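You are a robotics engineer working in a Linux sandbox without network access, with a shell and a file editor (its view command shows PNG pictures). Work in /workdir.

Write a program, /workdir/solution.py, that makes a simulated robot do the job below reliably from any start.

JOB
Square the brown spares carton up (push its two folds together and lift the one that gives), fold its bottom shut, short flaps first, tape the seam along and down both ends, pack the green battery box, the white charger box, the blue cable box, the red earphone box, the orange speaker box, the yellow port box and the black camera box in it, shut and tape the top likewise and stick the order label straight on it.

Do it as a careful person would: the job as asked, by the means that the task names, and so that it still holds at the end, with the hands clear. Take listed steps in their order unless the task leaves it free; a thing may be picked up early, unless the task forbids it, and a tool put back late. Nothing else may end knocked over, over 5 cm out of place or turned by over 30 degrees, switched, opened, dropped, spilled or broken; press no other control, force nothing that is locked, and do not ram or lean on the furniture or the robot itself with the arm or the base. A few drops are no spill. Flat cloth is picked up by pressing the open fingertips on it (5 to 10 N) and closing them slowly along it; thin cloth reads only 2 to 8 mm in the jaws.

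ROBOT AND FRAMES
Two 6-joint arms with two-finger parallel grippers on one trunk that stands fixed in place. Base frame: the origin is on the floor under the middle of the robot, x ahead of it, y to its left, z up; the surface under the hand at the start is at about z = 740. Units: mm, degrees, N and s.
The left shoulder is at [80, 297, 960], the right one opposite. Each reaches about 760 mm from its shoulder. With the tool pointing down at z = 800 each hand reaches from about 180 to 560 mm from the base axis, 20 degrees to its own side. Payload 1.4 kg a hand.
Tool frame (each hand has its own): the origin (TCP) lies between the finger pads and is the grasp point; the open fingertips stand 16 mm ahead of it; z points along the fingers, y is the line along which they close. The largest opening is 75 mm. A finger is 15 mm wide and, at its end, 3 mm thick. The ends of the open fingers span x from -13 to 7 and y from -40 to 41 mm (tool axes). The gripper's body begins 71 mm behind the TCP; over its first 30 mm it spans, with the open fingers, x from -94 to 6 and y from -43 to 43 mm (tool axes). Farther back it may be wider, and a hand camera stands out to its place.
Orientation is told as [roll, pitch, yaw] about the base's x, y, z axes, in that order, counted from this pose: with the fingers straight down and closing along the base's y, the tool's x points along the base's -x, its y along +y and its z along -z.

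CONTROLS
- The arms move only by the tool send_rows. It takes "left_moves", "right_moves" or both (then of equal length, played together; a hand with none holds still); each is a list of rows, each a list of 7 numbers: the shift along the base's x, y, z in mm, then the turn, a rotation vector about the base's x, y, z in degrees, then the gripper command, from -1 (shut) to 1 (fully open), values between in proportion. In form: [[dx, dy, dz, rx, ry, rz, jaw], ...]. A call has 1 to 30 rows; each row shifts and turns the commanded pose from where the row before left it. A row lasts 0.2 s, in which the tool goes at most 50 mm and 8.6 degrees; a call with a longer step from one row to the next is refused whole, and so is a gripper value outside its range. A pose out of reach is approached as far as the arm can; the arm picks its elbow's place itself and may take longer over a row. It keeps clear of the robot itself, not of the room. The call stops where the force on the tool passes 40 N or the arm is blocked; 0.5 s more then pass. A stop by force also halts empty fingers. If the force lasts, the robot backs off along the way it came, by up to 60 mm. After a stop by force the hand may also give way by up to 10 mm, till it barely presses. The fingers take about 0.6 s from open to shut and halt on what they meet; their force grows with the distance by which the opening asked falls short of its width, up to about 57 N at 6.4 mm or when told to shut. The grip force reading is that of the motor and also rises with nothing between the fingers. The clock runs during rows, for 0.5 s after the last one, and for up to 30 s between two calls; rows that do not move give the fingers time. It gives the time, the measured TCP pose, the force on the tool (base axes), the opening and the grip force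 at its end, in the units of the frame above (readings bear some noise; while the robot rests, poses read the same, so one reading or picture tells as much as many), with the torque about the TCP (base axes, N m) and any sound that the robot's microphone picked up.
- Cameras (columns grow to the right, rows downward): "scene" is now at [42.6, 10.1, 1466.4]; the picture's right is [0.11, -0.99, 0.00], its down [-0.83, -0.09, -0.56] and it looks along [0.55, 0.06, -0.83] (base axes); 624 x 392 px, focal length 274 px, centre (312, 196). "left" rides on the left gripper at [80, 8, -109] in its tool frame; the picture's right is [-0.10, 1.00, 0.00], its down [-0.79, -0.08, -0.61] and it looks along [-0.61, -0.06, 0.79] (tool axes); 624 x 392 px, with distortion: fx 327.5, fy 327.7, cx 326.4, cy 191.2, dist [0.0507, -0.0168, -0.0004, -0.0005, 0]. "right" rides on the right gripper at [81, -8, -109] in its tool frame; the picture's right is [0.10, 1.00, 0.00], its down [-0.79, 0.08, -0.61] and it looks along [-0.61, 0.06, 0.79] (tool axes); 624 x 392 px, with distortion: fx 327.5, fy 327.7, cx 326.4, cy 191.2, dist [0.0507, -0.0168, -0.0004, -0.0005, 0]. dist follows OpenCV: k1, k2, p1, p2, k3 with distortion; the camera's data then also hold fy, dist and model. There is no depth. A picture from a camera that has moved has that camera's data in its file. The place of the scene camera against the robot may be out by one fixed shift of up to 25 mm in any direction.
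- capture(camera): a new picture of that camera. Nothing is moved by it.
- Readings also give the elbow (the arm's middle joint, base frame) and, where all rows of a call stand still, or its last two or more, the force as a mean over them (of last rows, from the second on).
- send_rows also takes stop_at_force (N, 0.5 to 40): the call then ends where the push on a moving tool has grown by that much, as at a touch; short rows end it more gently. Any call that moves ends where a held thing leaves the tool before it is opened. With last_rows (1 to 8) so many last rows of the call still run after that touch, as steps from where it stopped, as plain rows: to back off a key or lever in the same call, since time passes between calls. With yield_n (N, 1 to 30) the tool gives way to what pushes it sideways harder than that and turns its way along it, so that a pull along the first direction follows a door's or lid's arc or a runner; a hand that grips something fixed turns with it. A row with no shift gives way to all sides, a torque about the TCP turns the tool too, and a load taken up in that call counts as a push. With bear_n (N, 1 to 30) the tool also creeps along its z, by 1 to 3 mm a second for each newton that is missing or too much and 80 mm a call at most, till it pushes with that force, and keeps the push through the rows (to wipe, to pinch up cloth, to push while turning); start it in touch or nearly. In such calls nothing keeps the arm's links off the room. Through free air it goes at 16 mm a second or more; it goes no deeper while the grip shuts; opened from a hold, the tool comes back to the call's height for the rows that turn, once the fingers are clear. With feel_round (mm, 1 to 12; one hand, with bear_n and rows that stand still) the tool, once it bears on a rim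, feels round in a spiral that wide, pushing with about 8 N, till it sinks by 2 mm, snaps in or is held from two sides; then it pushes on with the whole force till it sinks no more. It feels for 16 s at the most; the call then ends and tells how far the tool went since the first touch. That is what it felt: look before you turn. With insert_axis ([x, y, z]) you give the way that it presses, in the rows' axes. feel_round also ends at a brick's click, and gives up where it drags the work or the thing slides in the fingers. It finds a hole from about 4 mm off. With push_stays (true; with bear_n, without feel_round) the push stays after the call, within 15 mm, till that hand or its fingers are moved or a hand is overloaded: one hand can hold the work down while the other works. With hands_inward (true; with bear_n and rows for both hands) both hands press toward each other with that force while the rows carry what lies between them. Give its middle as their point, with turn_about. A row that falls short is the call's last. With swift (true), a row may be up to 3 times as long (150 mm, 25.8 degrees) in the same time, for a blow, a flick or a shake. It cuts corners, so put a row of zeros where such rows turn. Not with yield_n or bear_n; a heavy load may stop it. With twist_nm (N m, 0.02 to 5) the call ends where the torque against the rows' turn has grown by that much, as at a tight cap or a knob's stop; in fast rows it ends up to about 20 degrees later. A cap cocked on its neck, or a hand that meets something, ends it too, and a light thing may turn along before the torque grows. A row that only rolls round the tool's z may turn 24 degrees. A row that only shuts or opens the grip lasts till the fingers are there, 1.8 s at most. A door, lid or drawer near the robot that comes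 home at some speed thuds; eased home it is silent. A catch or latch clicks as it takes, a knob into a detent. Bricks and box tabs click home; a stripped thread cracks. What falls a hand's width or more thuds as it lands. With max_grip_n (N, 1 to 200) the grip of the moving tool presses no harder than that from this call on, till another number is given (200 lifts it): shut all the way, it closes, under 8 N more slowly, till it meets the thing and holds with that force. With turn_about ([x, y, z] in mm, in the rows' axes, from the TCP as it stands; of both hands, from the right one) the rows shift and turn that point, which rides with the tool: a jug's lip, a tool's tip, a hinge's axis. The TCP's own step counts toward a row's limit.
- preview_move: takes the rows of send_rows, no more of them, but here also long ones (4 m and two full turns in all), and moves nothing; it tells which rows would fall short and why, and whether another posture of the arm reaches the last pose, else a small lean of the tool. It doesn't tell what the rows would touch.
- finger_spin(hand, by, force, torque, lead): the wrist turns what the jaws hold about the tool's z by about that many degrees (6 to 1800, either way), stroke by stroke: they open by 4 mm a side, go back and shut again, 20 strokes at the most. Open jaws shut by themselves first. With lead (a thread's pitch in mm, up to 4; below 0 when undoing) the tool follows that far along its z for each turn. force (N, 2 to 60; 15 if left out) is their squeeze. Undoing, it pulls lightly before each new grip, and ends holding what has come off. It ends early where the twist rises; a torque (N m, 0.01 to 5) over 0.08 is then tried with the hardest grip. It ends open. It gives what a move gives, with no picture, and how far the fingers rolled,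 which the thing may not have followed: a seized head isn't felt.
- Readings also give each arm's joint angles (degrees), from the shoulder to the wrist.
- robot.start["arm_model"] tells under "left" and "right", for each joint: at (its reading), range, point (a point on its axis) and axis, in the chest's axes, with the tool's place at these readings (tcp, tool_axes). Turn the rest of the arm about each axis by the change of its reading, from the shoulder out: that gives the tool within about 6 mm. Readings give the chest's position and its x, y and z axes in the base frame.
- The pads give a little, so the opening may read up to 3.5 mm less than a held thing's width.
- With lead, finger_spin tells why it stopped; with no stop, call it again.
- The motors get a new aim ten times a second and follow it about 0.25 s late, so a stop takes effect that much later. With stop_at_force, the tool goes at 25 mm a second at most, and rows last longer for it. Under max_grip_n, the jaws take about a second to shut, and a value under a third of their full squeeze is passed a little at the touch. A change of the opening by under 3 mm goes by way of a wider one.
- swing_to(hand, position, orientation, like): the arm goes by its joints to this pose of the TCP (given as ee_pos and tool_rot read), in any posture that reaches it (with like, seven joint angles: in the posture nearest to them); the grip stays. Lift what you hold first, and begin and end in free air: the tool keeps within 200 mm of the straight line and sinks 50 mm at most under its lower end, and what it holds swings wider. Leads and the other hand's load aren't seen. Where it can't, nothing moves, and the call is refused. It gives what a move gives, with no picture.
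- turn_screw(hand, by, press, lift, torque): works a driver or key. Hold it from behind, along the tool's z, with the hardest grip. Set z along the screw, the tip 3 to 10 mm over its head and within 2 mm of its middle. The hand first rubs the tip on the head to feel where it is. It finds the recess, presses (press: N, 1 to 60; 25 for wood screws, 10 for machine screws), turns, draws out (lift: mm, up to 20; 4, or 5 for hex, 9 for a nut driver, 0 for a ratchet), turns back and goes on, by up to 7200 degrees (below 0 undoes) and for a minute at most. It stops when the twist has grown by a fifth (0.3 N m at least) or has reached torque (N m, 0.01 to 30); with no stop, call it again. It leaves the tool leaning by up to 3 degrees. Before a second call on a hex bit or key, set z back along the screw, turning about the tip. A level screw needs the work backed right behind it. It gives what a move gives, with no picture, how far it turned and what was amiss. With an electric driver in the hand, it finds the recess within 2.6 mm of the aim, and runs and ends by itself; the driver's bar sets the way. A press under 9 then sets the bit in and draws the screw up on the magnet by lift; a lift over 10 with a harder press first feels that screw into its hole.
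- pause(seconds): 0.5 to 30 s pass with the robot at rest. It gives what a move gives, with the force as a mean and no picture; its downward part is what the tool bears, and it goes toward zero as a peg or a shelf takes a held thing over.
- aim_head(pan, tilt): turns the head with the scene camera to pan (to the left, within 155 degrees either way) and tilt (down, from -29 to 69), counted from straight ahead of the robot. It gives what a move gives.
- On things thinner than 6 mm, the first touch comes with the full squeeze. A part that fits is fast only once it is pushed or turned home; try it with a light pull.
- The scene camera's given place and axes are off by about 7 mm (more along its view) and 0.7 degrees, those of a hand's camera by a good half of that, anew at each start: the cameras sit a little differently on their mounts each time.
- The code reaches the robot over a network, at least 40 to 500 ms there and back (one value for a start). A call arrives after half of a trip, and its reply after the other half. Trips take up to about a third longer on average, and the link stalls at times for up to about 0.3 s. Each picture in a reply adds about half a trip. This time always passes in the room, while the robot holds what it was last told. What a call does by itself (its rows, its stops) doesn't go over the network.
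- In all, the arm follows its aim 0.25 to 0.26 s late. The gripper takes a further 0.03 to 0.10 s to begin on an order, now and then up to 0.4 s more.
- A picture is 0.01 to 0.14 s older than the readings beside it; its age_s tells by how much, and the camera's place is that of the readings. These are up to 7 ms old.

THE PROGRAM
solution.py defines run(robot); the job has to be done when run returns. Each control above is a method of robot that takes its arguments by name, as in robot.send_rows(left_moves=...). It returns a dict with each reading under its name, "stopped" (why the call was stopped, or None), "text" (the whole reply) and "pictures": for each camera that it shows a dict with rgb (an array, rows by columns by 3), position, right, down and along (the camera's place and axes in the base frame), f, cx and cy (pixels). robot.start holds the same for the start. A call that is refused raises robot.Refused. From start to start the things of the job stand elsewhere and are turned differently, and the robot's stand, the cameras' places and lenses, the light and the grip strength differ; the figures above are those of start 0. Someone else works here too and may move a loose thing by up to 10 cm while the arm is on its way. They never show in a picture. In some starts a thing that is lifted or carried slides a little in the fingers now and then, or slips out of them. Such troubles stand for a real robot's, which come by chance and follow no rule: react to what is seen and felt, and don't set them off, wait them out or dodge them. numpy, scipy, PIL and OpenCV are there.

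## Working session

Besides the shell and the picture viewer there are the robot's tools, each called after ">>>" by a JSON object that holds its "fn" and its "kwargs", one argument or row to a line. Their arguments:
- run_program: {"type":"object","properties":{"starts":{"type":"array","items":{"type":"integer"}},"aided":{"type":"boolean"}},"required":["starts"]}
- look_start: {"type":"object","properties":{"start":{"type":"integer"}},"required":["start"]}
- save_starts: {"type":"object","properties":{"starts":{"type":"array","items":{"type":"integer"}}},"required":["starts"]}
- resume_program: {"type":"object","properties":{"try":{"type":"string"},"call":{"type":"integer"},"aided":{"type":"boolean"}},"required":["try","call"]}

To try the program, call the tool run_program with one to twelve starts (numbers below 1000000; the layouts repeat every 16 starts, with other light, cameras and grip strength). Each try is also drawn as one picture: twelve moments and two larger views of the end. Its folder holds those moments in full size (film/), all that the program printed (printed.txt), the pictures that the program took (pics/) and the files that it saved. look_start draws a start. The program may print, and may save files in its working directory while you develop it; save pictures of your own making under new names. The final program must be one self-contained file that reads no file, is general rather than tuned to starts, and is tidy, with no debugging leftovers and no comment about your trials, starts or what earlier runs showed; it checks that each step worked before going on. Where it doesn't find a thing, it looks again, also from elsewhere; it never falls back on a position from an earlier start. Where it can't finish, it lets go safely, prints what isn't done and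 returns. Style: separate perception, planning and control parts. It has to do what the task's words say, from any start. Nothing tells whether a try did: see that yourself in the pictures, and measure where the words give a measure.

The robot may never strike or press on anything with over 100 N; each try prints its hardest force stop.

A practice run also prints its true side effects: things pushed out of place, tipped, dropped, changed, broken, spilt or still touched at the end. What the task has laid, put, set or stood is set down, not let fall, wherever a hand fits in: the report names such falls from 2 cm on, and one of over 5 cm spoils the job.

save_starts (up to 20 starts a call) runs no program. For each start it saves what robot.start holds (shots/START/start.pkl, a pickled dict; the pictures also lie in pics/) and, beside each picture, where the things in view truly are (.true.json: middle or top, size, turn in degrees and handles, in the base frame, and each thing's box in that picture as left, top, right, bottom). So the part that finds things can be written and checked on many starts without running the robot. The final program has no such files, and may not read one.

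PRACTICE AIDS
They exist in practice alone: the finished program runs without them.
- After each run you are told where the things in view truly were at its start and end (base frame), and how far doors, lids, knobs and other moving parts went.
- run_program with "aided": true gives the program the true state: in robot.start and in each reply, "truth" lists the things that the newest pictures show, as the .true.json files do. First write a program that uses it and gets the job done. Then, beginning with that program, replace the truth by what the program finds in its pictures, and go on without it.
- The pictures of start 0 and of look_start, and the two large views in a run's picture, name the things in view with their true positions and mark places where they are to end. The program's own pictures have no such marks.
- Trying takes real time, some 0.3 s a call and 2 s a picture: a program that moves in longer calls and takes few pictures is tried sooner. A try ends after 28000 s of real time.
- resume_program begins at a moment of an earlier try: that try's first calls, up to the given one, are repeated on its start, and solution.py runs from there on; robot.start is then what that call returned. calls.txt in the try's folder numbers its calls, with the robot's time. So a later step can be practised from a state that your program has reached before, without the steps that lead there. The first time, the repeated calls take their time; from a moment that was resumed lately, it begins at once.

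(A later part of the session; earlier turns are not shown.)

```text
truly, at the start (base frame, mm): brown spares carton middle [523.0, -87.0, 742.0], turned -100.0 degrees; green battery box middle [547.0, 227.0, 749.0], turned 51.0 degrees; brown spares carton inside top [479.0, -79.0, 828.0], turned -100.0 degrees; white charger box middle [379.0, 130.0, 757.0], turned 167.0 degrees; blue cable box middle [722.0, -102.0, 752.0], turned 53.0 degrees; red earphone box middle [421.0, 231.0, 754.0], turned -140.0 degrees; orange speaker box middle [678.0, 191.0, 753.0], turned 149.0 degrees; yellow port box middle [480.0, -414.0, 750.0], turned -116.0 degrees; black camera box middle [743.0, 35.0, 751.0], turned 151.0 degrees; order label middle [779.0, -458.0, 815.0], turned -147.0 degrees; brown spares carton back bottom flap middle [400.0, -237.0, 752.0], turned to 0.0 degrees (shut 90.0, open 0.0); brown spares carton front bottom flap middle [431.0, -70.0, 742.0], turned to 0.0 degrees (shut 90.0, open 0.0); brown spares carton left bottom flap middle [441.0, -36.0, 749.0], turned to 0.0 degrees (shut 90.0, open 0.0); brown spares carton back wall middle [492.0, -254.0, 752.0], turned to 178.0 degrees (shut 90.0, open 0.0); brown spares carton left wall middle [529.0, -52.0, 749.0], turned to 2.0 degrees (shut 90.0, open 0.0); brown spares carton back top flap middle [585.0, -271.0, 752.0], turned to 0.0 degrees (shut 90.0, open 0.0)
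truly, at the end (base frame, mm): brown spares carton middle [436.0, -104.0, 876.0], turned -25.0 degrees; green battery box middle [547.0, 227.0, 749.0], turned 51.0 degrees; brown spares carton inside top [473.0, -25.0, 921.0], turned -25.0 degrees; white charger box middle [475.0, 290.0, 757.0], turned 53.0 degrees; blue cable box middle [722.0, -102.0, 752.0], turned 53.0 degrees; red earphone box middle [421.0, 231.0, 754.0], turned -140.0 degrees; orange speaker box middle [678.0, 191.0, 753.0], turned 149.0 degrees; yellow port box middle [377.0, -615.0, 750.0], turned 26.0 degrees; black camera box middle [743.0, 35.0, 751.0], turned 151.0 degrees; order label middle [779.0, -458.0, 815.0], turned -147.0 degrees; brown spares carton front bottom flap middle [450.0, -73.0, 953.0], turned to 52.9 degrees (shut 90.0, open 0.0); brown spares carton left wall middle [366.0, 26.0, 876.0], turned to 87.7 degrees (shut 90.0, open 0.0); brown spares carton left bottom flap middle [404.0, 6.0, 924.0], turned to 89.0 degrees (shut 90.0, open 0.0); brown spares carton back bottom flap middle [501.0, 19.0, 953.0], turned to 53.3 degrees (shut 90.0, open 0.0); brown spares carton right bottom flap middle [548.0, -59.0, 922.0], turned to 91.2 degrees (shut 90.0, open 0.0); brown spares carton front top flap middle [436.0, -102.0, 783.0], turned to 1.8 degrees (shut 90.0, open 0.0)
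truly, parts that move: brown spares carton back bottom flap turns from 90 (shut) to 0 (open) degrees: 0 at the start, -1.5 to 90.3 on the way, 53.3 at the end; brown spares carton front bottom flap turns from 90 (shut) to 0 (open) degrees: 0 at the start, -1.5 to 90.3 on the way, 52.9 at the end; brown spares carton left bottom flap turns from 90 (shut) to 0 (open) degrees: 0 at the start, 0 to 144.9 on the way, 89 at the end; brown spares carton back wall turns from 90 (shut) to 0 (open) degrees: 178 at the start, 45 to 178 on the way, 92.3 at the end; brown spares carton left wall turns from 90 (shut) to 0 (open) degrees: 2 at the start, 2 to 135 on the way, 87.7 at the end; brown spares carton back top flap turns from 90 (shut) to 0 (open) degrees: 0 at the start, -0.2 to 0 on the way, -0.2 at the end; brown spares carton left top flap turns from 90 (shut) to 0 (open) degrees: 0 at the start, 0 to 0 on the way, -0 at the end; brown spares carton front top flap turns from 90 (shut) to 0 (open) degrees: 0 at the start, 0 to 1.8 on the way, 1.8 at the end
Drawing back, as stopped in row 9 (right hand): the held thing left the tool; the commanded pose is now the measured one.
Drawing back, as the right hand has missed its grasp.
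Drawing back, as stopped in row 9 (right hand): the force on the tool passed its limit at 40 N (the readings are from after the stop); the commanded pose is now the measured one.
Drawing back, as the right hand has missed its grasp.
Stopped at step 8, as the right hand has missed its grasp.
Drawing back, as the right hand has missed its grasp.
Drawing back, as the right hand has missed its grasp.
Drawing back, as the right hand has missed its grasp.
Drawing back, as the right hand has missed its grasp.
Stopped at step 22, as the right hand has missed its grasp.
Not done: shut and tape the bottom; stand the carton upright; draw the carton near; pack the green box; pack the blue box; pack the yellow box; pack the red box; pack the white box; pack the black box; pack the orange box; fold the short flaps of the top; turn the top's seam to the gun; shut and tape the top; stick the label on; put the tape gun back.

start 216: the program ran to its end; ended at 1031 s after 498 calls; force stops 0; side effects: none; picture: runs/084_start216/film.png
truly, at the start (base frame, mm): brown spares carton middle [387.0, 98.0, 742.0], turned -89.0 degrees; green battery box middle [584.0, 106.0, 749.0], turned -150.0 degrees; brown spares carton inside top [342.0, 97.0, 828.0], turned -89.0 degrees; white charger box middle [265.0, 300.0, 757.0], turned -74.0 degrees; blue cable box middle [436.0, 268.0, 752.0], turned -98.0 degrees; red earphone box middle [364.0, 380.0, 754.0], turned -163.0 degrees; orange speaker box middle [585.0, 222.0, 753.0], turned 178.0 degrees; yellow port box middle [310.0, -267.0, 750.0], turned -60.0 degrees; black camera box middle [575.0, 364.0, 751.0], turned 25.0 degrees; order label middle [651.0, -319.0, 815.0], turned -134.0 degrees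; brown spares carton back bottom flap middle [295.0, -73.0, 752.0], turned to 0.0 degrees (shut 90.0, open 0.0); brown spares carton back wall middle [389.0, -72.0, 752.0], turned to 178.0 degrees (shut 90.0, open 0.0); brown spares carton left bottom flap middle [296.0, 132.0, 749.0], turned to 0.0 degrees (shut 90.0, open 0.0); brown spares carton front bottom flap middle [293.0, 96.0, 742.0], turned to 0.0 degrees (shut 90.0, open 0.0); brown spares carton left wall middle [386.0, 133.0, 749.0], turned to 2.0 degrees (shut 90.0, open 0.0); brown spares carton back top flap middle [482.0, -71.0, 752.0], turned to 0.0 degrees (shut 90.0, open 0.0)
truly, at the end (base frame, mm): brown spares carton middle [453.0, 102.0, 792.0], turned -28.0 degrees; order label middle [413.0, -31.0, 845.0], turned -118.0 degrees; brown spares carton left top flap middle [345.0, 61.0, 839.0], turned to 90.0 degrees (shut 90.0, open 0.0); red tape gun middle [405.0, -305.0, 769.0], turned 6.0 degrees; brown spares carton left wall middle [307.0, 80.0, 792.0], turned to 88.6 degrees (shut 90.0, open 0.0); brown spares carton front top flap middle [433.0, 63.0, 843.0], turned to 90.2 degrees (shut 90.0, open 0.0); brown spares carton back top flap middle [396.0, -16.0, 843.0], turned to 90.2 degrees (shut 90.0, open 0.0); brown spares carton back wall middle [376.0, -54.0, 792.0], turned to 91.4 degrees (shut 90.0, open 0.0); brown spares carton right top flap middle [484.0, -14.0, 839.0], turned to 90.0 degrees (shut 90.0, open 0.0)
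truly, parts that move: brown spares carton back bottom flap turns from 90 (shut) to 0 (open) degrees: 0 at the start, -1.5 to 90.3 on the way, 90 at the end; brown spares carton back wall turns from 90 (shut) to 0 (open) degrees: 178 at the start, 45 to 178 on the way, 91.4 at the end; brown spares carton left bottom flap turns from 90 (shut) to 0 (open) degrees: 0 at the start, 0 to 146.2 on the way, 89.7 at the end; brown spares carton front bottom flap turns from 90 (shut) to 0 (open) degrees: 0 at the start, -1.5 to 90.3 on the way, 90 at the end; brown spares carton left wall turns from 90 (shut) to 0 (open) degrees: 2 at the start, 2 to 135 on the way, 88.6 at the end; brown spares carton back top flap turns from 90 (shut) to 0 (open) degrees: 0 at the start, -1.1 to 90.3 on the way, 90.2 at the end; brown spares carton left top flap turns from 90 (shut) to 0 (open) degrees: 0 at the start, -1.6 to 145.8 on the way, 90 at the end; brown spares carton front top flap turns from 90 (shut) to 0 (open) degrees: 0 at the start, 0 to 90.3 on the way, 90.2 at the end
The order is packed, taped and labelled.

start 217: the program ran to its end; ended at 1028 s after 504 calls; force stops 0; side effects: none; picture: runs/084_start217/film.png
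truly, at the start (base frame, mm): brown spares carton middle [514.0, -56.0, 742.0], turned -88.0 degrees; green battery box middle [501.0, 157.0, 749.0], turned -89.0 degrees; brown spares carton inside top [470.0, -58.0, 828.0], turned -88.0 degrees; white charger box middle [382.0, 141.0, 757.0], turned -61.0 degrees; blue cable box middle [596.0, 129.0, 752.0], turned 21.0 degrees; red earphone box middle [398.0, 241.0, 754.0], turned -26.0 degrees; orange speaker box middle [646.0, 226.0, 753.0], turned -30.0 degrees; yellow port box middle [400.0, -434.0, 750.0], turned -97.0 degrees; black camera box middle [512.0, 246.0, 751.0], turned -87.0 degrees; order label middle [767.0, -439.0, 815.0], turned -137.0 degrees; brown spares carton front bottom flap middle [421.0, -60.0, 742.0], turned to 0.0 degrees (shut 90.0, open 0.0); brown spares carton back bottom flap middle [428.0, -230.0, 752.0], turned to 0.0 degrees (shut 90.0, open 0.0); brown spares carton left bottom flap middle [423.0, -25.0, 749.0], turned to 0.0 degrees (shut 90.0, open 0.0); brown spares carton right bottom flap middle [433.0, -265.0, 745.0], turned to -0.0 degrees (shut 90.0, open 0.0); brown spares carton back wall middle [522.0, -226.0, 752.0], turned to 178.0 degrees (shut 90.0, open 0.0); brown spares carton left wall middle [513.0, -21.0, 749.0], turned to 2.0 degrees (shut 90.0, open 0.0)
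truly, at the end (base frame, mm): brown spares carton middle [472.0, 65.0, 792.0], turned -29.0 degrees; order label middle [436.0, -58.0, 845.0], turned -118.0 degrees; brown spares carton back top flap middle [412.0, -51.0, 843.0], turned to 90.2 degrees (shut 90.0, open 0.0); brown spares carton left top flap middle [363.0, 27.0, 839.0], turned to 90.0 degrees (shut 90.0, open 0.0); brown spares carton back wall middle [391.0, -89.0, 792.0], turned to 91.5 degrees (shut 90.0, open 0.0); brown spares carton left wall middle [325.0, 47.0, 792.0], turned to 88.5 degrees (shut 90.0, open 0.0); brown spares carton front top flap middle [451.0, 27.0, 843.0], turned to 90.2 degrees (shut 90.0, open 0.0); brown spares carton right top flap middle [500.0, -51.0, 839.0], turned to 90.0 degrees (shut 90.0, open 0.0)
truly, parts that move: brown spares carton front bottom flap turns from 90 (shut) to 0 (open) degrees: 0 at the start, -0.9 to 90.3 on the way, 90 at the end; brown spares carton back bottom flap turns from 90 (shut) to 0 (open) degrees: 0 at the start, 0 to 90.3 on the way, 90 at the end; brown spares carton left bottom flap turns from 90 (shut) to 0 (open) degrees: 0 at the start, 0 to 147.5 on the way, 89.7 at the end; brown spares carton right bottom flap turns from 90 (shut) to 0 (open) degrees: -0 at the start, -0 to 146.9 on the way, 89.7 at the end; brown spares carton back wall turns from 90 (shut) to 0 (open) degrees: 178 at the start, 45 to 178 on the way, 91.5 at the end; brown spares carton left wall turns from 90 (shut) to 0 (open) degrees: 2 at the start, 2 to 135 on the way, 88.5 at the end; brown spares carton left top flap turns from 90 (shut) to 0 (open) degrees: 0 at the start, 0 to 141.3 on the way, 90 at the end; brown spares carton front top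 flap turns from 90 (shut) to 0 (open) degrees: 0 at the start, 0 to 90.3 on the way, 90.2 at the end
The order is packed, taped and labelled.

start 218: the program ran to its end; ended at 1209 s after 527 calls; force stops 0; side effects: none; picture: runs/084_start218/film.png
truly, at the start (base frame, mm): brown spares carton middle [435.0, 95.0, 742.0], turned -90.0 degrees; green battery box middle [506.0, 274.0, 749.0], turned 47.0 degrees; brown spares carton inside top [390.0, 95.0, 828.0], turned -90.0 degrees; white charger box middle [635.0, 372.0, 757.0], turned 108.0 degrees; blue cable box middle [637.0, 126.0, 752.0], turned 145.0 degrees; red earphone box middle [317.0, 343.0, 754.0], turned -175.0 degrees; orange speaker box middle [418.0, 407.0, 753.0], turned 38.0 degrees; yellow port box middle [334.0, -258.0, 750.0], turned -87.0 degrees; black camera box middle [650.0, 221.0, 751.0], turned -41.0 degrees; order label middle [671.0, -288.0, 815.0], turned -132.0 degrees; brown spares carton left bottom flap middle [345.0, 130.0, 749.0], turned to 0.0 degrees (shut 90.0, open 0.0); brown spares carton back bottom flap middle [341.0, -75.0, 752.0], turned to 0.0 degrees (shut 90.0, open 0.0); brown spares carton front bottom flap middle [341.0, 95.0, 742.0], turned to 0.0 degrees (shut 90.0, open 0.0); brown spares carton left wall middle [435.0, 130.0, 749.0], turned to 2.0 degrees (shut 90.0, open 0.0); brown spares carton back wall middle [435.0, -75.0, 752.0], turned to 178.0 degrees (shut 90.0, open 0.0); brown spares carton left top flap middle [525.0, 130.0, 749.0], turned to 0.0 degrees (shut 90.0, open 0.0)
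truly, at the end (base frame, mm): brown spares carton middle [468.0, 102.0, 792.0], turned -28.0 degrees; order label middle [426.0, -29.0, 845.0], turned -120.0 degrees; brown spares carton left top flap middle [360.0, 62.0, 839.0], turned to 90.0 degrees (shut 90.0, open 0.0); brown spares carton left wall middle [321.0, 81.0, 792.0], turned to 88.7 degrees (shut 90.0, open 0.0); brown spares carton front top flap middle [448.0, 63.0, 843.0], turned to 90.2 degrees (shut 90.0, open 0.0); red tape gun middle [448.0, -305.0, 769.0], turned 5.0 degrees; brown spares carton back top flap middle [410.0, -15.0, 843.0], turned to 90.3 degrees (shut 90.0, open 0.0); brown spares carton back wall middle [389.0, -53.0, 792.0], turned to 91.3 degrees (shut 90.0, open 0.0); brown spares carton right top flap middle [498.0, -14.0, 839.0], turned to 90.0 degrees (shut 90.0, open 0.0)
truly, parts that move: brown spares carton left bottom flap turns from 90 (shut) to 0 (open) degrees: 0 at the start, 0 to 148.1 on the way, 89.7 at the end; brown spares carton back bottom flap turns from 90 (shut) to 0 (open) degrees: 0 at the start, 0 to 90.3 on the way, 90 at the end; brown spares carton front bottom flap turns from 90 (shut) to 0 (open) degrees: 0 at the start, -0.8 to 90.3 on the way, 90 at the end; brown spares carton left wall turns from 90 (shut) to 0 (open) degrees: 2 at the start, 2 to 135 on the way, 88.7 at the end; brown spares carton back wall turns from 90 (shut) to 0 (open) degrees: 178 at the start, 45 to 178 on the way, 91.3 at the end; brown spares carton left top flap turns from 90 (shut) to 0 (open) degrees: 0 at the start, -1.5 to 145.9 on the way, 90 at the end; brown spares carton front top flap turns from 90 (shut) to 0 (open) degrees: 0 at the start, 0 to 90.3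 on the way, 90.2 at the end; brown spares carton back top flap turns from 90 (shut) to 0 (open) degrees: 0 at the start, -1.2 to 90.3 on the way, 90.3 at the end
Drawing back, as the right hand has missed its grasp.
The order is packed, taped and labelled.

start 219: the program ran to its end; ended at 1070 s after 493 calls; force stops 0; side effects: none; picture: runs/084_start219/film.png
truly, at the start (base frame, mm): brown spares carton middle [443.0, 59.0, 742.0], turned -92.0 degrees; green battery box middle [350.0, 286.0, 749.0], turned 46.0 degrees; brown spares carton inside top [399.0, 61.0, 828.0], turned -92.0 degrees; white charger box middle [427.0, 401.0, 757.0], turned -130.0 degrees; blue cable box middle [513.0, 240.0, 752.0], turned 85.0 degrees; red earphone box middle [248.0, 265.0, 754.0], turned -9.0 degrees; orange speaker box middle [539.0, 401.0, 753.0], turned 68.0 degrees; yellow port box middle [291.0, -266.0, 750.0], turned -83.0 degrees; black camera box middle [322.0, 396.0, 751.0], turned -93.0 degrees; order label middle [659.0, -309.0, 815.0], turned -127.0 degrees; brown spares carton back bottom flap middle [343.0, -107.0, 752.0], turned to 0.0 degrees (shut 90.0, open 0.0); brown spares carton front bottom flap middle [349.0, 62.0, 742.0], turned to 0.0 degrees (shut 90.0, open 0.0); brown spares carton left bottom flap middle [355.0, 97.0, 749.0], turned to 0.0 degrees (shut 90.0, open 0.0); brown spares carton left wall middle [444.0, 94.0, 749.0], turned to 2.0 degrees (shut 90.0, open 0.0); brown spares carton back wall middle [437.0, -111.0, 752.0], turned to 178.0 degrees (shut 90.0, open 0.0); brown spares carton left top flap middle [534.0, 91.0, 749.0], turned to 0.0 degrees (shut 90.0, open 0.0)
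truly, at the end (base frame, mm): brown spares carton middle [475.0, 77.0, 792.0], turned -36.0 degrees; order label middle [416.0, -44.0, 845.0], turned -126.0 degrees; brown spares carton left top flap middle [362.0, 52.0, 839.0], turned to 90.0 degrees (shut 90.0, open 0.0); red tape gun middle [406.0, -310.0, 769.0], turned 5.0 degrees; brown spares carton left wall middle [327.0, 77.0, 792.0], turned to 88.6 degrees (shut 90.0, open 0.0); brown spares carton back top flap middle [401.0, -31.0, 843.0], turned to 90.2 degrees (shut 90.0, open 0.0); brown spares carton back wall middle [376.0, -66.0, 792.0], turned to 91.4 degrees (shut 90.0, open 0.0); brown spares carton front top flap middle [449.0, 42.0, 843.0], turned to 90.2 degrees (shut 90.0, open 0.0); brown spares carton right top flap middle [488.0, -42.0, 839.0], turned to 90.0 degrees (shut 90.0, open 0.0)
truly, parts that move: brown spares carton back bottom flap turns from 90 (shut) to 0 (open) degrees: 0 at the start, -1.4 to 90.3 on the way, 90 at the end; brown spares carton front bottom flap turns from 90 (shut) to 0 (open) degrees: 0 at the start, -1.2 to 90.3 on the way, 90 at the end; brown spares carton left bottom flap turns from 90 (shut) to 0 (open) degrees: 0 at the start, 0 to 147.4 on the way, 89.7 at the end; brown spares carton left wall turns from 90 (shut) to 0 (open) degrees: 2 at the start, 2 to 135 on the way, 88.6 at the end; brown spares carton back wall turns from 90 (shut) to 0 (open) degrees: 178 at the start, 45 to 178 on the way, 91.4 at the end; brown spares carton left top flap turns from 90 (shut) to 0 (open) degrees: 0 at the start, -1.3 to 145.9 on the way, 90 at the end; brown spares carton front top flap turns from 90 (shut) to 0 (open) degrees: 0 at the start, 0 to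 90.3 on the way, 90.2 at the end; brown spares carton back top flap turns from 90 (shut) to 0 (open) degrees: 0 at the start, -1.2 to 90.3 on the way, 90.2 at the end
Drawing back, as the left hand has missed its grasp.
The order is packed, taped and labelled.

start 228: the program ran to its end; ended at 974 s after 469 calls; force stops 0; side effects: none; picture: runs/084_start228/film.png
truly, at the start (base frame, mm): brown spares carton middle [420.0, -19.0, 742.0], turned -111.0 degrees; green battery box middle [414.0, 179.0, 749.0], turned -13.0 degrees; brown spares carton inside top [378.0, -3.0, 828.0], turned -111.0 degrees; white charger box middle [275.0, 161.0, 757.0], turned 94.0 degrees; blue cable box middle [539.0, 227.0, 752.0], turned 122.0 degrees; red earphone box middle [274.0, 308.0, 754.0], turned -176.0 degrees; orange speaker box middle [556.0, 314.0, 753.0], turned 78.0 degrees; yellow port box middle [325.0, -331.0, 750.0], turned -60.0 degrees; black camera box middle [428.0, 282.0, 751.0], turned 16.0 degrees; order label middle [635.0, -394.0, 815.0], turned -132.0 degrees; brown spares carton back bottom flap middle [272.0, -145.0, 752.0], turned to 0.0 degrees (shut 90.0, open 0.0); brown spares carton back wall middle [360.0, -178.0, 752.0], turned to 178.0 degrees (shut 90.0, open 0.0); brown spares carton front bottom flap middle [332.0, 14.0, 742.0], turned to 0.0 degrees (shut 90.0, open 0.0); brown spares carton back top flap middle [448.0, -211.0, 752.0], turned to 0.0 degrees (shut 90.0, open 0.0); brown spares carton left bottom flap middle [348.0, 46.0, 749.0], turned to 0.0 degrees (shut 90.0, open 0.0); brown spares carton left wall middle [432.0, 14.0, 749.0], turned to 2.0 degrees (shut 90.0, open 0.0)
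truly, at the end (base frame, mm): brown spares carton middle [448.0, 54.0, 792.0], turned -35.0 degrees; order label middle [408.0, -81.0, 845.0], turned -125.0 degrees; brown spares carton back top flap middle [375.0, -54.0, 843.0], turned to 90.2 degrees (shut 90.0, open 0.0); brown spares carton back wall middle [350.0, -89.0, 792.0], turned to 91.2 degrees (shut 90.0, open 0.0); brown spares carton left top flap middle [335.0, 28.0, 839.0], turned to 89.9 degrees (shut 90.0, open 0.0); red tape gun middle [405.0, -405.0, 769.0], turned 3.0 degrees; brown spares carton left wall middle [299.0, 53.0, 792.0], turned to 88.8 degrees (shut 90.0, open 0.0); brown spares carton right top flap middle [462.0, -64.0, 839.0], turned to 89.9 degrees (shut 90.0, open 0.0); brown spares carton front top flap middle [423.0, 19.0, 843.0], turned to 90.2 degrees (shut 90.0, open 0.0); brown spares carton right wall middle [498.0, -89.0, 792.0], turned to 88.8 degrees (shut 90.0, open 0.0)
truly, parts that move: brown spares carton back bottom flap turns from 90 (shut) to 0 (open) degrees: 0 at the start, 0 to 90.3 on the way, 90 at the end; brown spares carton back wall turns from 90 (shut) to 0 (open) degrees: 178 at the start, 45 to 178 on the way, 91.2 at the end; brown spares carton front bottom flap turns from 90 (shut) to 0 (open) degrees: 0 at the start, -0.9 to 90.3 on the way, 90 at the end; brown spares carton back top flap turns from 90 (shut) to 0 (open) degrees: 0 at the start, -1.8 to 90.3 on the way, 90.2 at the end; brown spares carton left bottom flap turns from 90 (shut) to 0 (open) degrees: 0 at the start, 0 to 146.8 on the way, 89.7 at the end; brown spares carton left wall turns from 90 (shut) to 0 (open) degrees: 2 at the start, 2 to 135 on the way, 88.8 at the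 end; brown spares carton left top flap turns from 90 (shut) to 0 (open) degrees: 0 at the start, -1.9 to 145.9 on the way, 89.9 at the end; brown spares carton front top flap turns from 90 (shut) to 0 (open) degrees: 0 at the start, 0 to 90.3 on the way, 90.2 at the end
The order is packed, taped and labelled.

start 229: the program ran to its end; ended at 1091 s after 468 calls; force stops 0; side effects: none; picture: runs/084_start229/film.png
truly, at the start (base frame, mm): brown spares carton middle [387.0, 41.0, 742.0], turned -94.0 degrees; green battery box middle [399.0, 232.0, 749.0], turned -110.0 degrees; brown spares carton inside top [343.0, 44.0, 828.0], turned -94.0 degrees; white charger box middle [295.0, 263.0, 757.0], turned -118.0 degrees; blue cable box middle [578.0, 71.0, 752.0], turned -40.0 degrees; red earphone box middle [258.0, 353.0, 754.0], turned -9.0 degrees; orange speaker box middle [505.0, 296.0, 753.0], turned 159.0 degrees; yellow port box middle [297.0, -343.0, 750.0], turned -65.0 degrees; black camera box middle [492.0, 211.0, 751.0], turned 162.0 degrees; order label middle [642.0, -343.0, 815.0], turned -136.0 degrees; brown spares carton left bottom flap middle [300.0, 83.0, 749.0], turned to 0.0 degrees (shut 90.0, open 0.0); brown spares carton left wall middle [390.0, 76.0, 749.0], turned to 2.0 degrees (shut 90.0, open 0.0); brown spares carton back bottom flap middle [281.0, -122.0, 752.0], turned to 0.0 degrees (shut 90.0, open 0.0); brown spares carton front bottom flap middle [294.0, 48.0, 742.0], turned to 0.0 degrees (shut 90.0, open 0.0); brown spares carton back wall middle [374.0, -129.0, 752.0], turned to 178.0 degrees (shut 90.0, open 0.0); brown spares carton left top flap middle [480.0, 69.0, 749.0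], turned to 0.0 degrees (shut 90.0, open 0.0)
truly, at the end (base frame, mm): brown spares carton middle [472.0, 58.0, 792.0], turned -27.0 degrees; order label middle [427.0, -73.0, 845.0], turned -117.0 degrees; red tape gun middle [404.0, -357.0, 769.0], turned 5.0 degrees; brown spares carton back top flap middle [417.0, -60.0, 843.0], turned to 90.2 degrees (shut 90.0, open 0.0); brown spares carton back wall middle [398.0, -99.0, 792.0], turned to 91.5 degrees (shut 90.0, open 0.0); brown spares carton left top flap middle [365.0, 16.0, 839.0], turned to 89.9 degrees (shut 90.0, open 0.0); brown spares carton left wall middle [326.0, 34.0, 792.0], turned to 88.5 degrees (shut 90.0, open 0.0); brown spares carton front top flap middle [453.0, 20.0, 843.0], turned to 90.2 degrees (shut 90.0, open 0.0); brown spares carton right top flap middle [505.0, -56.0, 839.0], turned to 90.1 degrees (shut 90.0, open 0.0)
truly, parts that move: brown spares carton left bottom flap turns from 90 (shut) to 0 (open) degrees: 0 at the start, 0 to 149.3 on the way, 89.7 at the end; brown spares carton left wall turns from 90 (shut) to 0 (open) degrees: 2 at the start, 2 to 135 on the way, 88.5 at the end; brown spares carton back bottom flap turns from 90 (shut) to 0 (open) degrees: 0 at the start, -1.5 to 90.3 on the way, 90 at the end; brown spares carton front bottom flap turns from 90 (shut) to 0 (open) degrees: 0 at the start, -1.5 to 90.3 on the way, 90 at the end; brown spares carton back wall turns from 90 (shut) to 0 (open) degrees: 178 at the start, 45 to 178 on the way, 91.5 at the end; brown spares carton left top flap turns from 90 (shut) to 0 (open) degrees: 0 at the start, 0 to 141.3 on the way, 89.9 at the end; brown spares carton back top flap turns from 90 (shut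) to 0 (open) degrees: 0 at the start, -1.1 to 90.3 on the way, 90.2 at the end; brown spares carton front top flap turns from 90 (shut) to 0 (open) degrees: 0 at the start, 0 to 90.3 on the way, 90.2 at the end
The order is packed, taped and labelled.

start 230: the program ran to its end; ended at 986 s after 456 calls; force stops 0; side effects: none; picture: runs/084_start230/film.png
truly, at the start (base frame, mm): brown spares carton middle [395.0, 74.0, 742.0], turned -92.0 degrees; green battery box middle [420.0, 323.0, 749.0], turned 61.0 degrees; brown spares carton inside top [351.0, 76.0, 828.0], turned -92.0 degrees; white charger box middle [292.0, 290.0, 757.0], turned -71.0 degrees; blue cable box middle [575.0, 249.0, 752.0], turned 171.0 degrees; red earphone box middle [258.0, 402.0, 754.0], turned -28.0 degrees; orange speaker box middle [539.0, 353.0, 753.0], turned -30.0 degrees; yellow port box middle [265.0, -277.0, 750.0], turned -89.0 degrees; black camera box middle [398.0, 413.0, 751.0], turned 1.0 degrees; order label middle [645.0, -331.0, 815.0], turned -124.0 degrees; brown spares carton back bottom flap middle [295.0, -92.0, 752.0], turned to 0.0 degrees (shut 90.0, open 0.0); brown spares carton back wall middle [388.0, -96.0, 752.0], turned to 178.0 degrees (shut 90.0, open 0.0); brown spares carton front bottom flap middle [301.0, 78.0, 742.0], turned to 0.0 degrees (shut 90.0, open 0.0); brown spares carton left bottom flap middle [307.0, 113.0, 749.0], turned to 0.0 degrees (shut 90.0, open 0.0); brown spares carton left wall middle [397.0, 109.0, 749.0], turned to 2.0 degrees (shut 90.0, open 0.0); brown spares carton back top flap middle [482.0, -99.0, 752.0], turned to 0.0 degrees (shut 90.0, open 0.0)
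truly, at the end (base frame, mm): brown spares carton middle [465.0, 100.0, 792.0], turned -29.0 degrees; order label middle [424.0, -24.0, 845.0], turned -118.0 degrees; brown spares carton left top flap middle [356.0, 62.0, 839.0], turned to 90.0 degrees (shut 90.0, open 0.0); red tape gun middle [398.0, -307.0, 769.0], turned 5.0 degrees; brown spares carton left wall middle [318.0, 82.0, 792.0], turned to 88.7 degrees (shut 90.0, open 0.0); brown spares carton front top flap middle [444.0, 62.0, 843.0], turned to 90.2 degrees (shut 90.0, open 0.0); brown spares carton back top flap middle [405.0, -16.0, 843.0], turned to 90.2 degrees (shut 90.0, open 0.0); brown spares carton back wall middle [384.0, -54.0, 792.0], turned to 91.3 degrees (shut 90.0, open 0.0); brown spares carton right top flap middle [493.0, -15.0, 839.0], turned to 90.0 degrees (shut 90.0, open 0.0)
truly, parts that move: brown spares carton back bottom flap turns from 90 (shut) to 0 (open) degrees: 0 at the start, -1.5 to 90.3 on the way, 90 at the end; brown spares carton back wall turns from 90 (shut) to 0 (open) degrees: 178 at the start, 45 to 178 on the way, 91.3 at the end; brown spares carton front bottom flap turns from 90 (shut) to 0 (open) degrees: 0 at the start, -1.5 to 90.3 on the way, 90 at the end; brown spares carton left bottom flap turns from 90 (shut) to 0 (open) degrees: 0 at the start, 0 to 148.6 on the way, 89.7 at the end; brown spares carton left wall turns from 90 (shut) to 0 (open) degrees: 2 at the start, 2 to 135 on the way, 88.7 at the end; brown spares carton back top flap turns from 90 (shut) to 0 (open) degrees: 0 at the start, -1.8 to 90.3 on the way, 90.2 at the end; brown spares carton left top flap turns from 90 (shut) to 0 (open) degrees: 0 at the start, -1.5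 to 145.9 on the way, 90 at the end; brown spares carton front top flap turns from 90 (shut) to 0 (open) degrees: 0 at the start, 0 to 90.3 on the way, 90.2 at the end
The order is packed, taped and labelled.

start 231: the program ran to its end; ended at 719 s after 384 calls; force stops 0; side effects: none; picture: runs/084_start231/film.png
truly, at the start (base frame, mm): brown spares carton middle [523.0, -87.0, 742.0], turned -100.0 degrees; green battery box middle [547.0, 227.0, 749.0], turned 51.0 degrees; brown spares carton inside top [479.0, -79.0, 828.0], turned -100.0 degrees; white charger box middle [379.0, 130.0, 757.0], turned 167.0 degrees; blue cable box middle [722.0, -102.0, 752.0], turned 53.0 degrees; red earphone box middle [421.0, 231.0, 754.0], turned -140.0 degrees; orange speaker box middle [678.0, 191.0, 753.0], turned 149.0 degrees; yellow port box middle [480.0, -414.0, 750.0], turned -116.0 degrees; black camera box middle [743.0, 35.0, 751.0], turned 151.0 degrees; brown spares carton back bottom flap middle [400.0, -237.0, 752.0], turned to 0.0 degrees (shut 90.0, open 0.0); brown spares carton back wall middle [492.0, -254.0, 752.0], turned to 178.0 degrees (shut 90.0, open 0.0); brown spares carton front bottom flap middle [431.0, -70.0, 742.0], turned to 0.0 degrees (shut 90.0, open 0.0); brown spares carton left bottom flap middle [441.0, -36.0, 749.0], turned to 0.0 degrees (shut 90.0, open 0.0); brown spares carton back top flap middle [585.0, -271.0, 752.0], turned to 0.0 degrees (shut 90.0, open 0.0); brown spares carton left wall middle [529.0, -52.0, 749.0], turned to 2.0 degrees (shut 90.0, open 0.0); brown spares carton front top flap middle [615.0, -103.0, 742.0], turned to 0.0 degrees (shut 90.0, open 0.0)
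truly, at the end (base frame, mm): brown spares carton middle [436.0, -97.0, 876.0], turned -30.0 degrees; green battery box middle [547.0, 227.0, 749.0], turned 51.0 degrees; white charger box middle [619.0, 280.0, 757.0], turned 122.0 degrees; red earphone box middle [421.0, 231.0, 754.0], turned -140.0 degrees; orange speaker box middle [678.0, 191.0, 753.0], turned 149.0 degrees; black camera box middle [386.0, 289.0, 751.0], turned 145.0 degrees; order label middle [779.0, -458.0, 815.0], turned -147.0 degrees; brown spares carton front bottom flap middle [454.0, -67.0, 953.0], turned to 53.5 degrees (shut 90.0, open 0.0); red tape gun middle [380.0, -339.0, 767.0], turned 111.0 degrees; brown spares carton left wall middle [376.0, 39.0, 876.0], turned to 89.3 degrees (shut 90.0, open 0.0); brown spares carton left bottom flap middle [413.0, 17.0, 924.0], turned to 88.8 degrees (shut 90.0, open 0.0); brown spares carton back bottom flap middle [508.0, 22.0, 953.0], turned to 53.5 degrees (shut 90.0, open 0.0); brown spares carton right bottom flap middle [549.0, -62.0, 922.0], turned to 92.0 degrees (shut 90.0, open 0.0); brown spares carton front top flap middle [437.0, -95.0, 783.0], turned to 2.0 degrees (shut 90.0, open 0.0); brown spares carton back wall middle [525.0, 52.0, 876.0], turned to 90.7 degrees (shut 90.0, open 0.0); brown spares carton left top flap middle [376.0, 39.0, 787.0], turned to -0.0 degrees (shut 90.0, open 0.0)
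truly, parts that move: brown spares carton back bottom flap turns from 90 (shut) to 0 (open) degrees: 0 at the start, -0.1 to 90.4 on the way, 53.5 at the end; brown spares carton back wall turns from 90 (shut) to 0 (open) degrees: 178 at the start, 45 to 178 on the way, 90.7 at the end; brown spares carton front bottom flap turns from 90 (shut) to 0 (open) degrees: 0 at the start, -0.3 to 90.4 on the way, 53.5 at the end; brown spares carton left bottom flap turns from 90 (shut) to 0 (open) degrees: 0 at the start, 0 to 146.2 on the way, 88.8 at the end; brown spares carton back top flap turns from 90 (shut) to 0 (open) degrees: 0 at the start, 0 to 0.4 on the way, 0.4 at the end; brown spares carton left wall turns from 90 (shut) to 0 (open) degrees: 2 at the start, 2 to 135 on the way, 89.3 at the end; brown spares carton front top flap turns from 90 (shut) to 0 (open) degrees: 0 at the start, 0 to 3 on the way, 2 at the end; brown spares carton left top flap turns from 90 (shut) to 0 (open) degrees: 0 at the start, 0 to 0 on the way, -0 at the end
Drawing back, as stopped in row 7 (right hand): the held thing left the tool; the commanded pose is now the measured one.
Drawing back, as stopped in row 21 (right hand): the held thing left the tool; the commanded pose is now the measured one.
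Drawing back, as the tape gun is not to be seen.
Drawing back, as the tape gun is not to be seen.
Stopped at step 8, as the tape gun is not to be seen.
Drawing back, as the tape gun is not to be seen.
Drawing back, as the tape gun is not to be seen.
Drawing back, as the tape gun is not to be seen.
Drawing back, as the tape gun is not to be seen.
Stopped at step 22, as the tape gun is not to be seen.
Not done: shut and tape the bottom; stand the carton upright; draw the carton near; pack the green box; pack the blue box; pack the yellow box; pack the red box; pack the white box; pack the black box; pack the orange box; fold the short flaps of the top; turn the top's seam to the gun; shut and tape the top; stick the label on; put the tape gun back.
```

View /workdir/runs/084_start215/film.png

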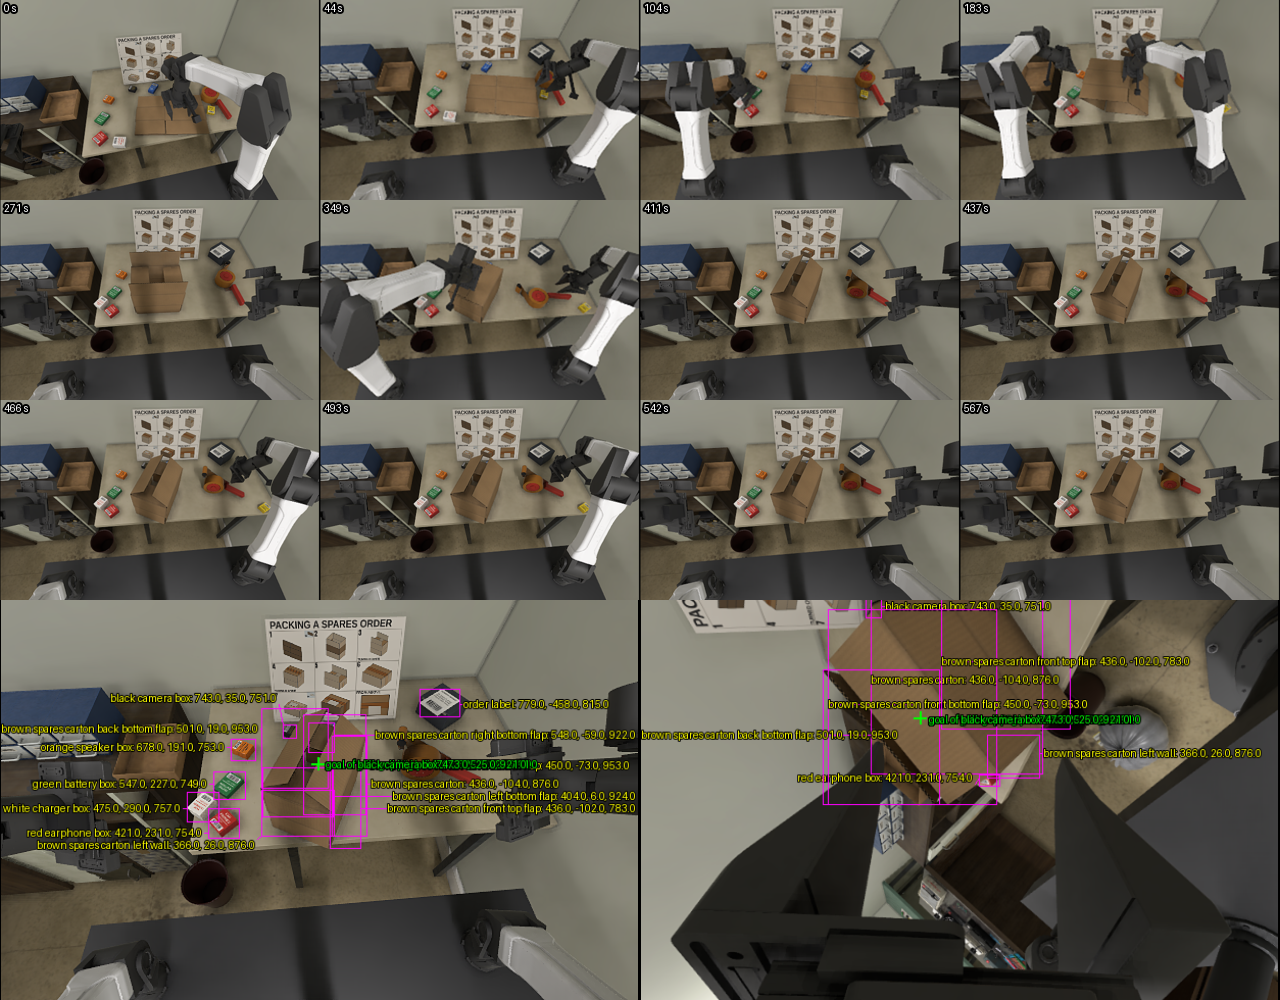

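View /workdir/runs/084_start231/film.png

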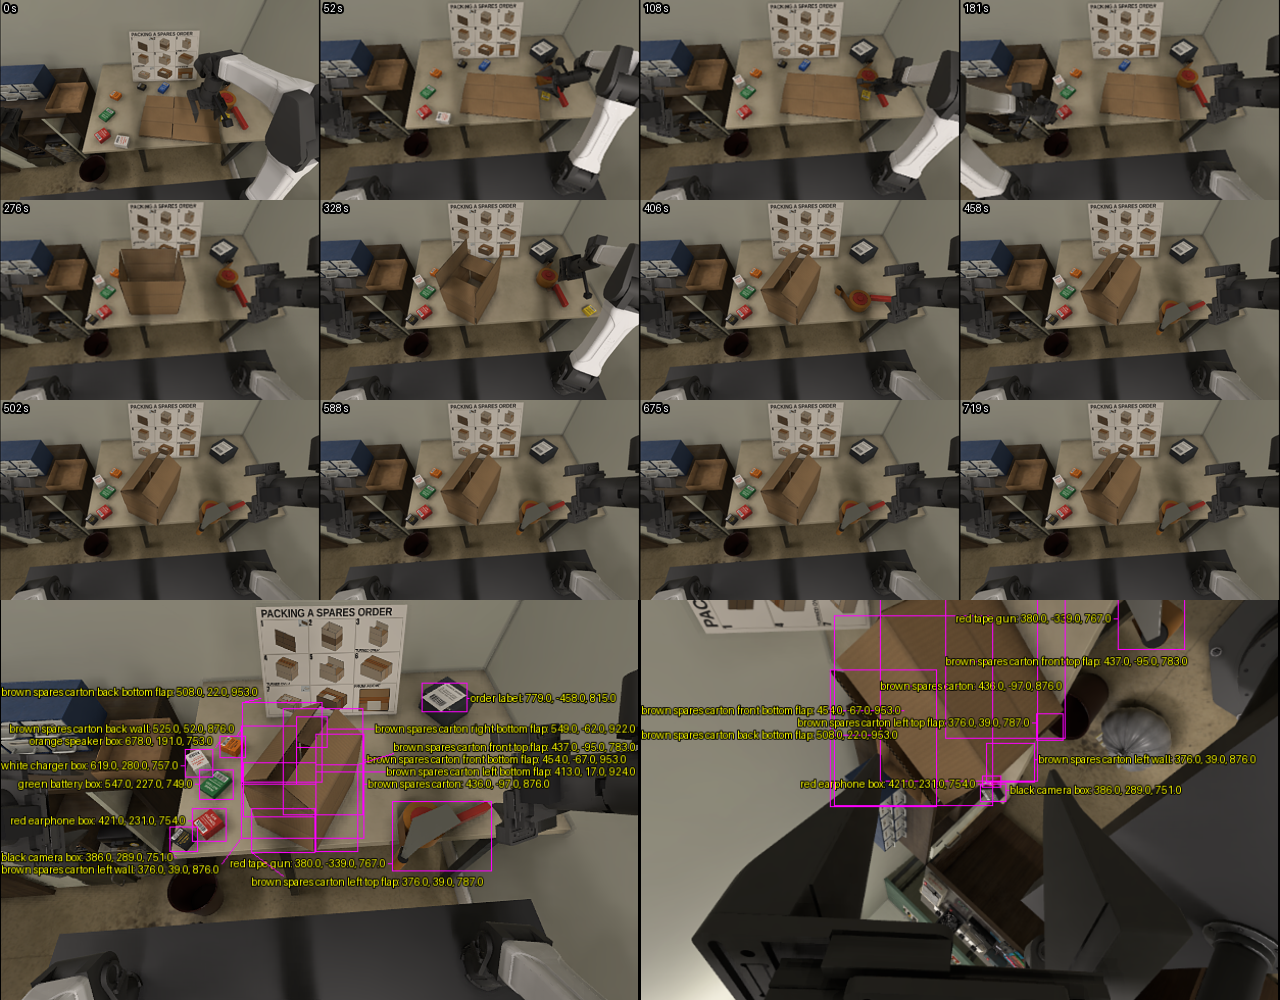

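```bash
cd /workdir; wc -l p/*.py; grep -n "gun" p/*.py | grep "def \|^p/c_" | cut -c1-170; tail -n 3 runs/084_start215/calls.txt | cut -c1-300
```

```text
   180 p/a_geometry.py
   201 p/b_robot.py
   200 p/c_things.py
   278 p/d_see.py
   273 p/e_find.py
   225 p/f_moves.py
   504 p/g_plan.py
   200 p/h_control.py
   837 p/i_job.py
  2898 total
p/c_things.py:118:    """The tape gun.  Lying on its side, its x runs from the handle to the roller and its z is up."""
p/c_things.py:161:        self.table = self.board = self.gun = self.feeder = self.carton = None
p/c_things.py:195:        groups["gun"] = [] if self.gun is None else Gun.blocks(self.gun)
p/d_see.py:123:def like_gun(camera):
p/e_find.py:100:def find_gun(cameras, near, reach, turns):
p/e_find.py:104:    def handle_shown(gun):
p/f_moves.py:126:def gun_grasp(pitch, turn):
p/f_moves.py:131:def reaching_gun(gun, grasp):
p/g_plan.py:5:def gun_load(grasp):
p/g_plan.py:308:    def gun_parking(self, work):
p/g_plan.py:409:    def foreseen(self, name, gun):
p/i_job.py:141:    def seek_gun(self):
p/i_job.py:251:    def take_gun(self, grasp):
p/i_job.py:262:    def put_gun(self, grasp, place):
p/i_job.py:570:    def move_gun(self, place, suits=lambda gun: False):
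p/i_job.py:582:    def put_gun_back(self):
288 562.4 s swing_to
289 566.3 s send_rows
290 567.3 s swing_to
```

```bash
cd /workdir; sed -n 112,160p p/c_things.py; sed -n 118,135p p/d_see.py; sed -n 96,125p p/e_find.py; sed -n 120,175p p/f_moves.py
```

```text
    @property
    def top(self):
        return self.pose.p + UP * self.size[2] / 2


class Gun:
    """The tape gun.  Lying on its side, its x runs from the handle to the roller and its z is up."""

    LYING, HANDLE, ROLLER_RADIUS, WEIGHT = 29.0, 24.0, 12.0, 4.1
    ROLLER, MASS_CENTRE = vec(140, -57, 0), vec(15, -10, -4)

    @staticmethod
    def blocks(pose):
        """The handle, the roll, the head and the plate under them."""
        return [span(pose, (-155, -27), (-30, -6), (-14, 14)), span(pose, (-21, 87), (-49, 59), (-29, 27)),
                span(pose, (70, 165), (-72, -20), (-29, 29)), span(pose, (-43, -21), (-36, 22), (-29, -25))]

    @classmethod
    def parts(cls, pose):
        """The coloured parts: the handle and the roll."""
        roll = [(33 + 54 * cos(a), 5 + 54 * sin(a), z) for a in range(0, 360, 15) for z in (-24, 24)]
        return [cls.blocks(pose)[0].corners, pose(roll)]


class Label:
    """The order label, with x along it, from the end that stands out of its feeder."""

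    SIZE, FEEDER_HIGH = vec(114, 76, 0.4), 75.0

    @classmethod
    def parts(cls, pose):
        return [Block(pose, cls.SIZE).corners]

    @classmethod
    def feeder(cls, pose):
        return span(pose, (-35, 90), (-62, 62), (-cls.FEEDER_HIGH, -1))


class World:
    """What is known of the work place.  The table's frame is on its top, the board's under the middle of its foot.

    The boxes that are packed are placed in the frame of the carton's lid.  Those that are missed were not where they had been seen.
    """

    TABLE_SIZE = vec(650, 1000, 24)
    PLATE = span(Pose(), (-100, 166), (-400, 400), (775, 876))
    HEAD = span(Pose(), (-100, 65), (-90, 90), (1410, 1600))

    def __init__(self):
    along, across = red * cos(hue) + blue * sin(hue), blue * cos(hue) - red * sin(hue)
    weakest = 0.3 if 260 < hue < 330 else 0.14
    return ramp(along, weakest, weakest + 0.16) * ramp(np.abs(across) - 0.2 * along, 0.09, 0.03)


def like_gun(camera):
    return filled(camera, np.maximum(like_hue(camera, 0), like_hue(camera, TAPE_HUE)), 12)


def like_orange(camera):
    """Card is as red only where it is much darker."""
    red, blue, bright = cv2.split(camera.colour)
    return ramp(red + 0.25 * np.clip(bright, -0.8, 0), 0.15, 0.23) * ramp(blue + 0.2 * red, 0.0, -0.08)


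def like_black(camera):
    """Darker than what is round it.  From near by it also shows bluer than a shadow."""
    red, blue, bright = cv2.split(camera.colour)
    x, _ = fit([camera], lambda _: seen, lambda x: parts(board.moved(*x)), (40, 15, 5), (24, 12, 6, 3))
    return board.moved(*x)


def find_gun(cameras, near, reach, turns):
    """The lying gun, or None.  Only its handle tells which way it lies, so a fair share of that has to show."""
    maps, reds = [like_gun(camera) for camera in cameras], [like_hue(camera, 0) for camera in cameras]

    def handle_shown(gun):
        masks = [camera.silhouette(Gun.parts(gun)[:1]) for camera in cameras]
        return max((mask * red).sum() / max(mask.sum(), 100) for mask, red in zip(masks, reds))
    score, gun = max((search(camera, seen, Gun.parts, near, reach, [turn], 4) for camera, seen in zip(cameras, maps) for turn in turns),
                     key=lambda found: found[0] + 0.2 * handle_shown(found[1]))
    gun, quality = settle(cameras, like_gun, Gun.parts, gun)
    trace("gun", len(cameras), score, quality, handle_shown(gun), gun)
    return gun if score > 0.25 and quality > 0.4 and handle_shown(gun) > 0.2 else None


def find_label(camera, near, reach, turns):
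    score, label = search(camera, like_label(camera), Label.parts, near, reach, turns, 3)
    label, quality = settle([camera], like_label, Label.parts, label)
    trace("label", score, quality, label)
    return label if score > 0.33 and quality > 0.4 else None


def find_box(camera, box, reach):
    """A box that lies within reach of where it is thought to be.  Returns a score (1 at best) and the box in its place."""
    def parts(pose):
        return [box.at(pose).corners]
    seen, pose = like_box(camera, box), box.pose

def gripping_flap(aside, pitch, end, slant=0.0, high=0.0, jaw=0.0):
    """The jaws over the edge of a flap that stands up, so far along the y of a level frame on the carton's upper end."""
    return Aim(end @ Pose((0, aside, Carton.FLAP - 15 + high), from_rpy(0, pitch, slant)), jaw)


def gun_grasp(pitch, turn):
    """The tool's pose in the gun's frame.  Taping needs the turn of 180, which has the camera over the roll."""
    return Pose((-50, -18, -3), from_rpy(0, -pitch, 0) @ rot_z(turn))


def reaching_gun(gun, grasp):
    """The aims well over the gun's handle, just over it and round it."""
    return [Aim((gun @ grasp).shifted(UP * high), 48) for high in (90, 38, 0)]


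def taping(grasp, lid, along, high, lean, push_along=0.0, push_up=0.0, aside=0.0):
    """The gun upright over the seam, leaning toward the robot, with its roller's axle at a place in the lid's frame.

    On the upright carton it goes no lower than to where the bottom's tape ends.
    """
    R = lid.R @ axes_along((0, -1, 0), (sin(lean), 0, -cos(lean)))
    gun = Pose(lid((along, aside, max(high, TABLE + 60 - lid.p[2]))) - R @ Gun.ROLLER, R)
    return Aim(gun @ grasp, 0.0, lid.R @ (push_along, 0, push_up), grasp.inv()(Gun.ROLLER))


def stroke(grasp, lid, states):
    return [taping(grasp, lid, *state) for state in states]


TAPE_APPROACH = ((168, 54, 22), (163, -51, 15), (149, -51, 15))
TAPE_STICK = ((136, -51, 15), (136, -51, 15, -2), (136, -51, 15, -4), (136, -51, 15, -5))
TAPE_UP = ((136, -28, 16, -5.5), (136, -3, 18, -5.5), (136, 5, 20, -3), (136, 10, 21, -1), *[(132, 15, 22)] * 3, (125, 14, 22))
TAPE_ON = ((72, 12, 22, 0, -6),)
TAPE_BACK = ((105, 12, 22, 0, -6), (105, 12, 22, 0, -7))
TAPE_ALONG = ((60, 12, 26, -1, -6), (-100, 12, 38, -1, -6))
TAPE_OUT = ((-116, 12, 43, -1, -3), (-127, 12, 47, -1, -1), (-140, 8, 50, -1, 0), (-144, -12, 52, 0, -0.5))
TAPE_IN = ((-136, -14, 52, 2), (-136, -14, 52, 4), (-136, -26, 52, 5), (-136, -54, 52, 5, -1))
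TAPE_CUT = tuple((-136, -54, lean, 5) for lean in (43, 38, 33, 28))
TAPE_LEAVE = ((-138, -54, 30), (-160, -54, 25), (-165, 50, 25, 0, 0, -50))
TAPE_CORNERS = (*TAPE_APPROACH[:2], *TAPE_ON, TAPE_ALONG[-1], *TAPE_OUT[2:], TAPE_IN[-1], *TAPE_LEAVE[1:])


def box_grasp(box, turn, pitch):
    """The tool's pose in a box's frame."""
    half = box.size[2] / 2
    high = max(half - 17, 3 + 8 * sin(abs(pitch)) - half)
    return touch(rot_z(turn) @ (7 * sin(pitch), 0, high), from_rpy(0, -pitch, turn)).pose


def box_width(box, grasp):
    """How wide a box is for the fingers."""
    along, across = np.abs(grasp.R[:2, 1])
    return min((box.size[0] + 16 * across) / max(along, 1e-6), (box.size[1] + 16 * along) / max(across, 1e-6))
```

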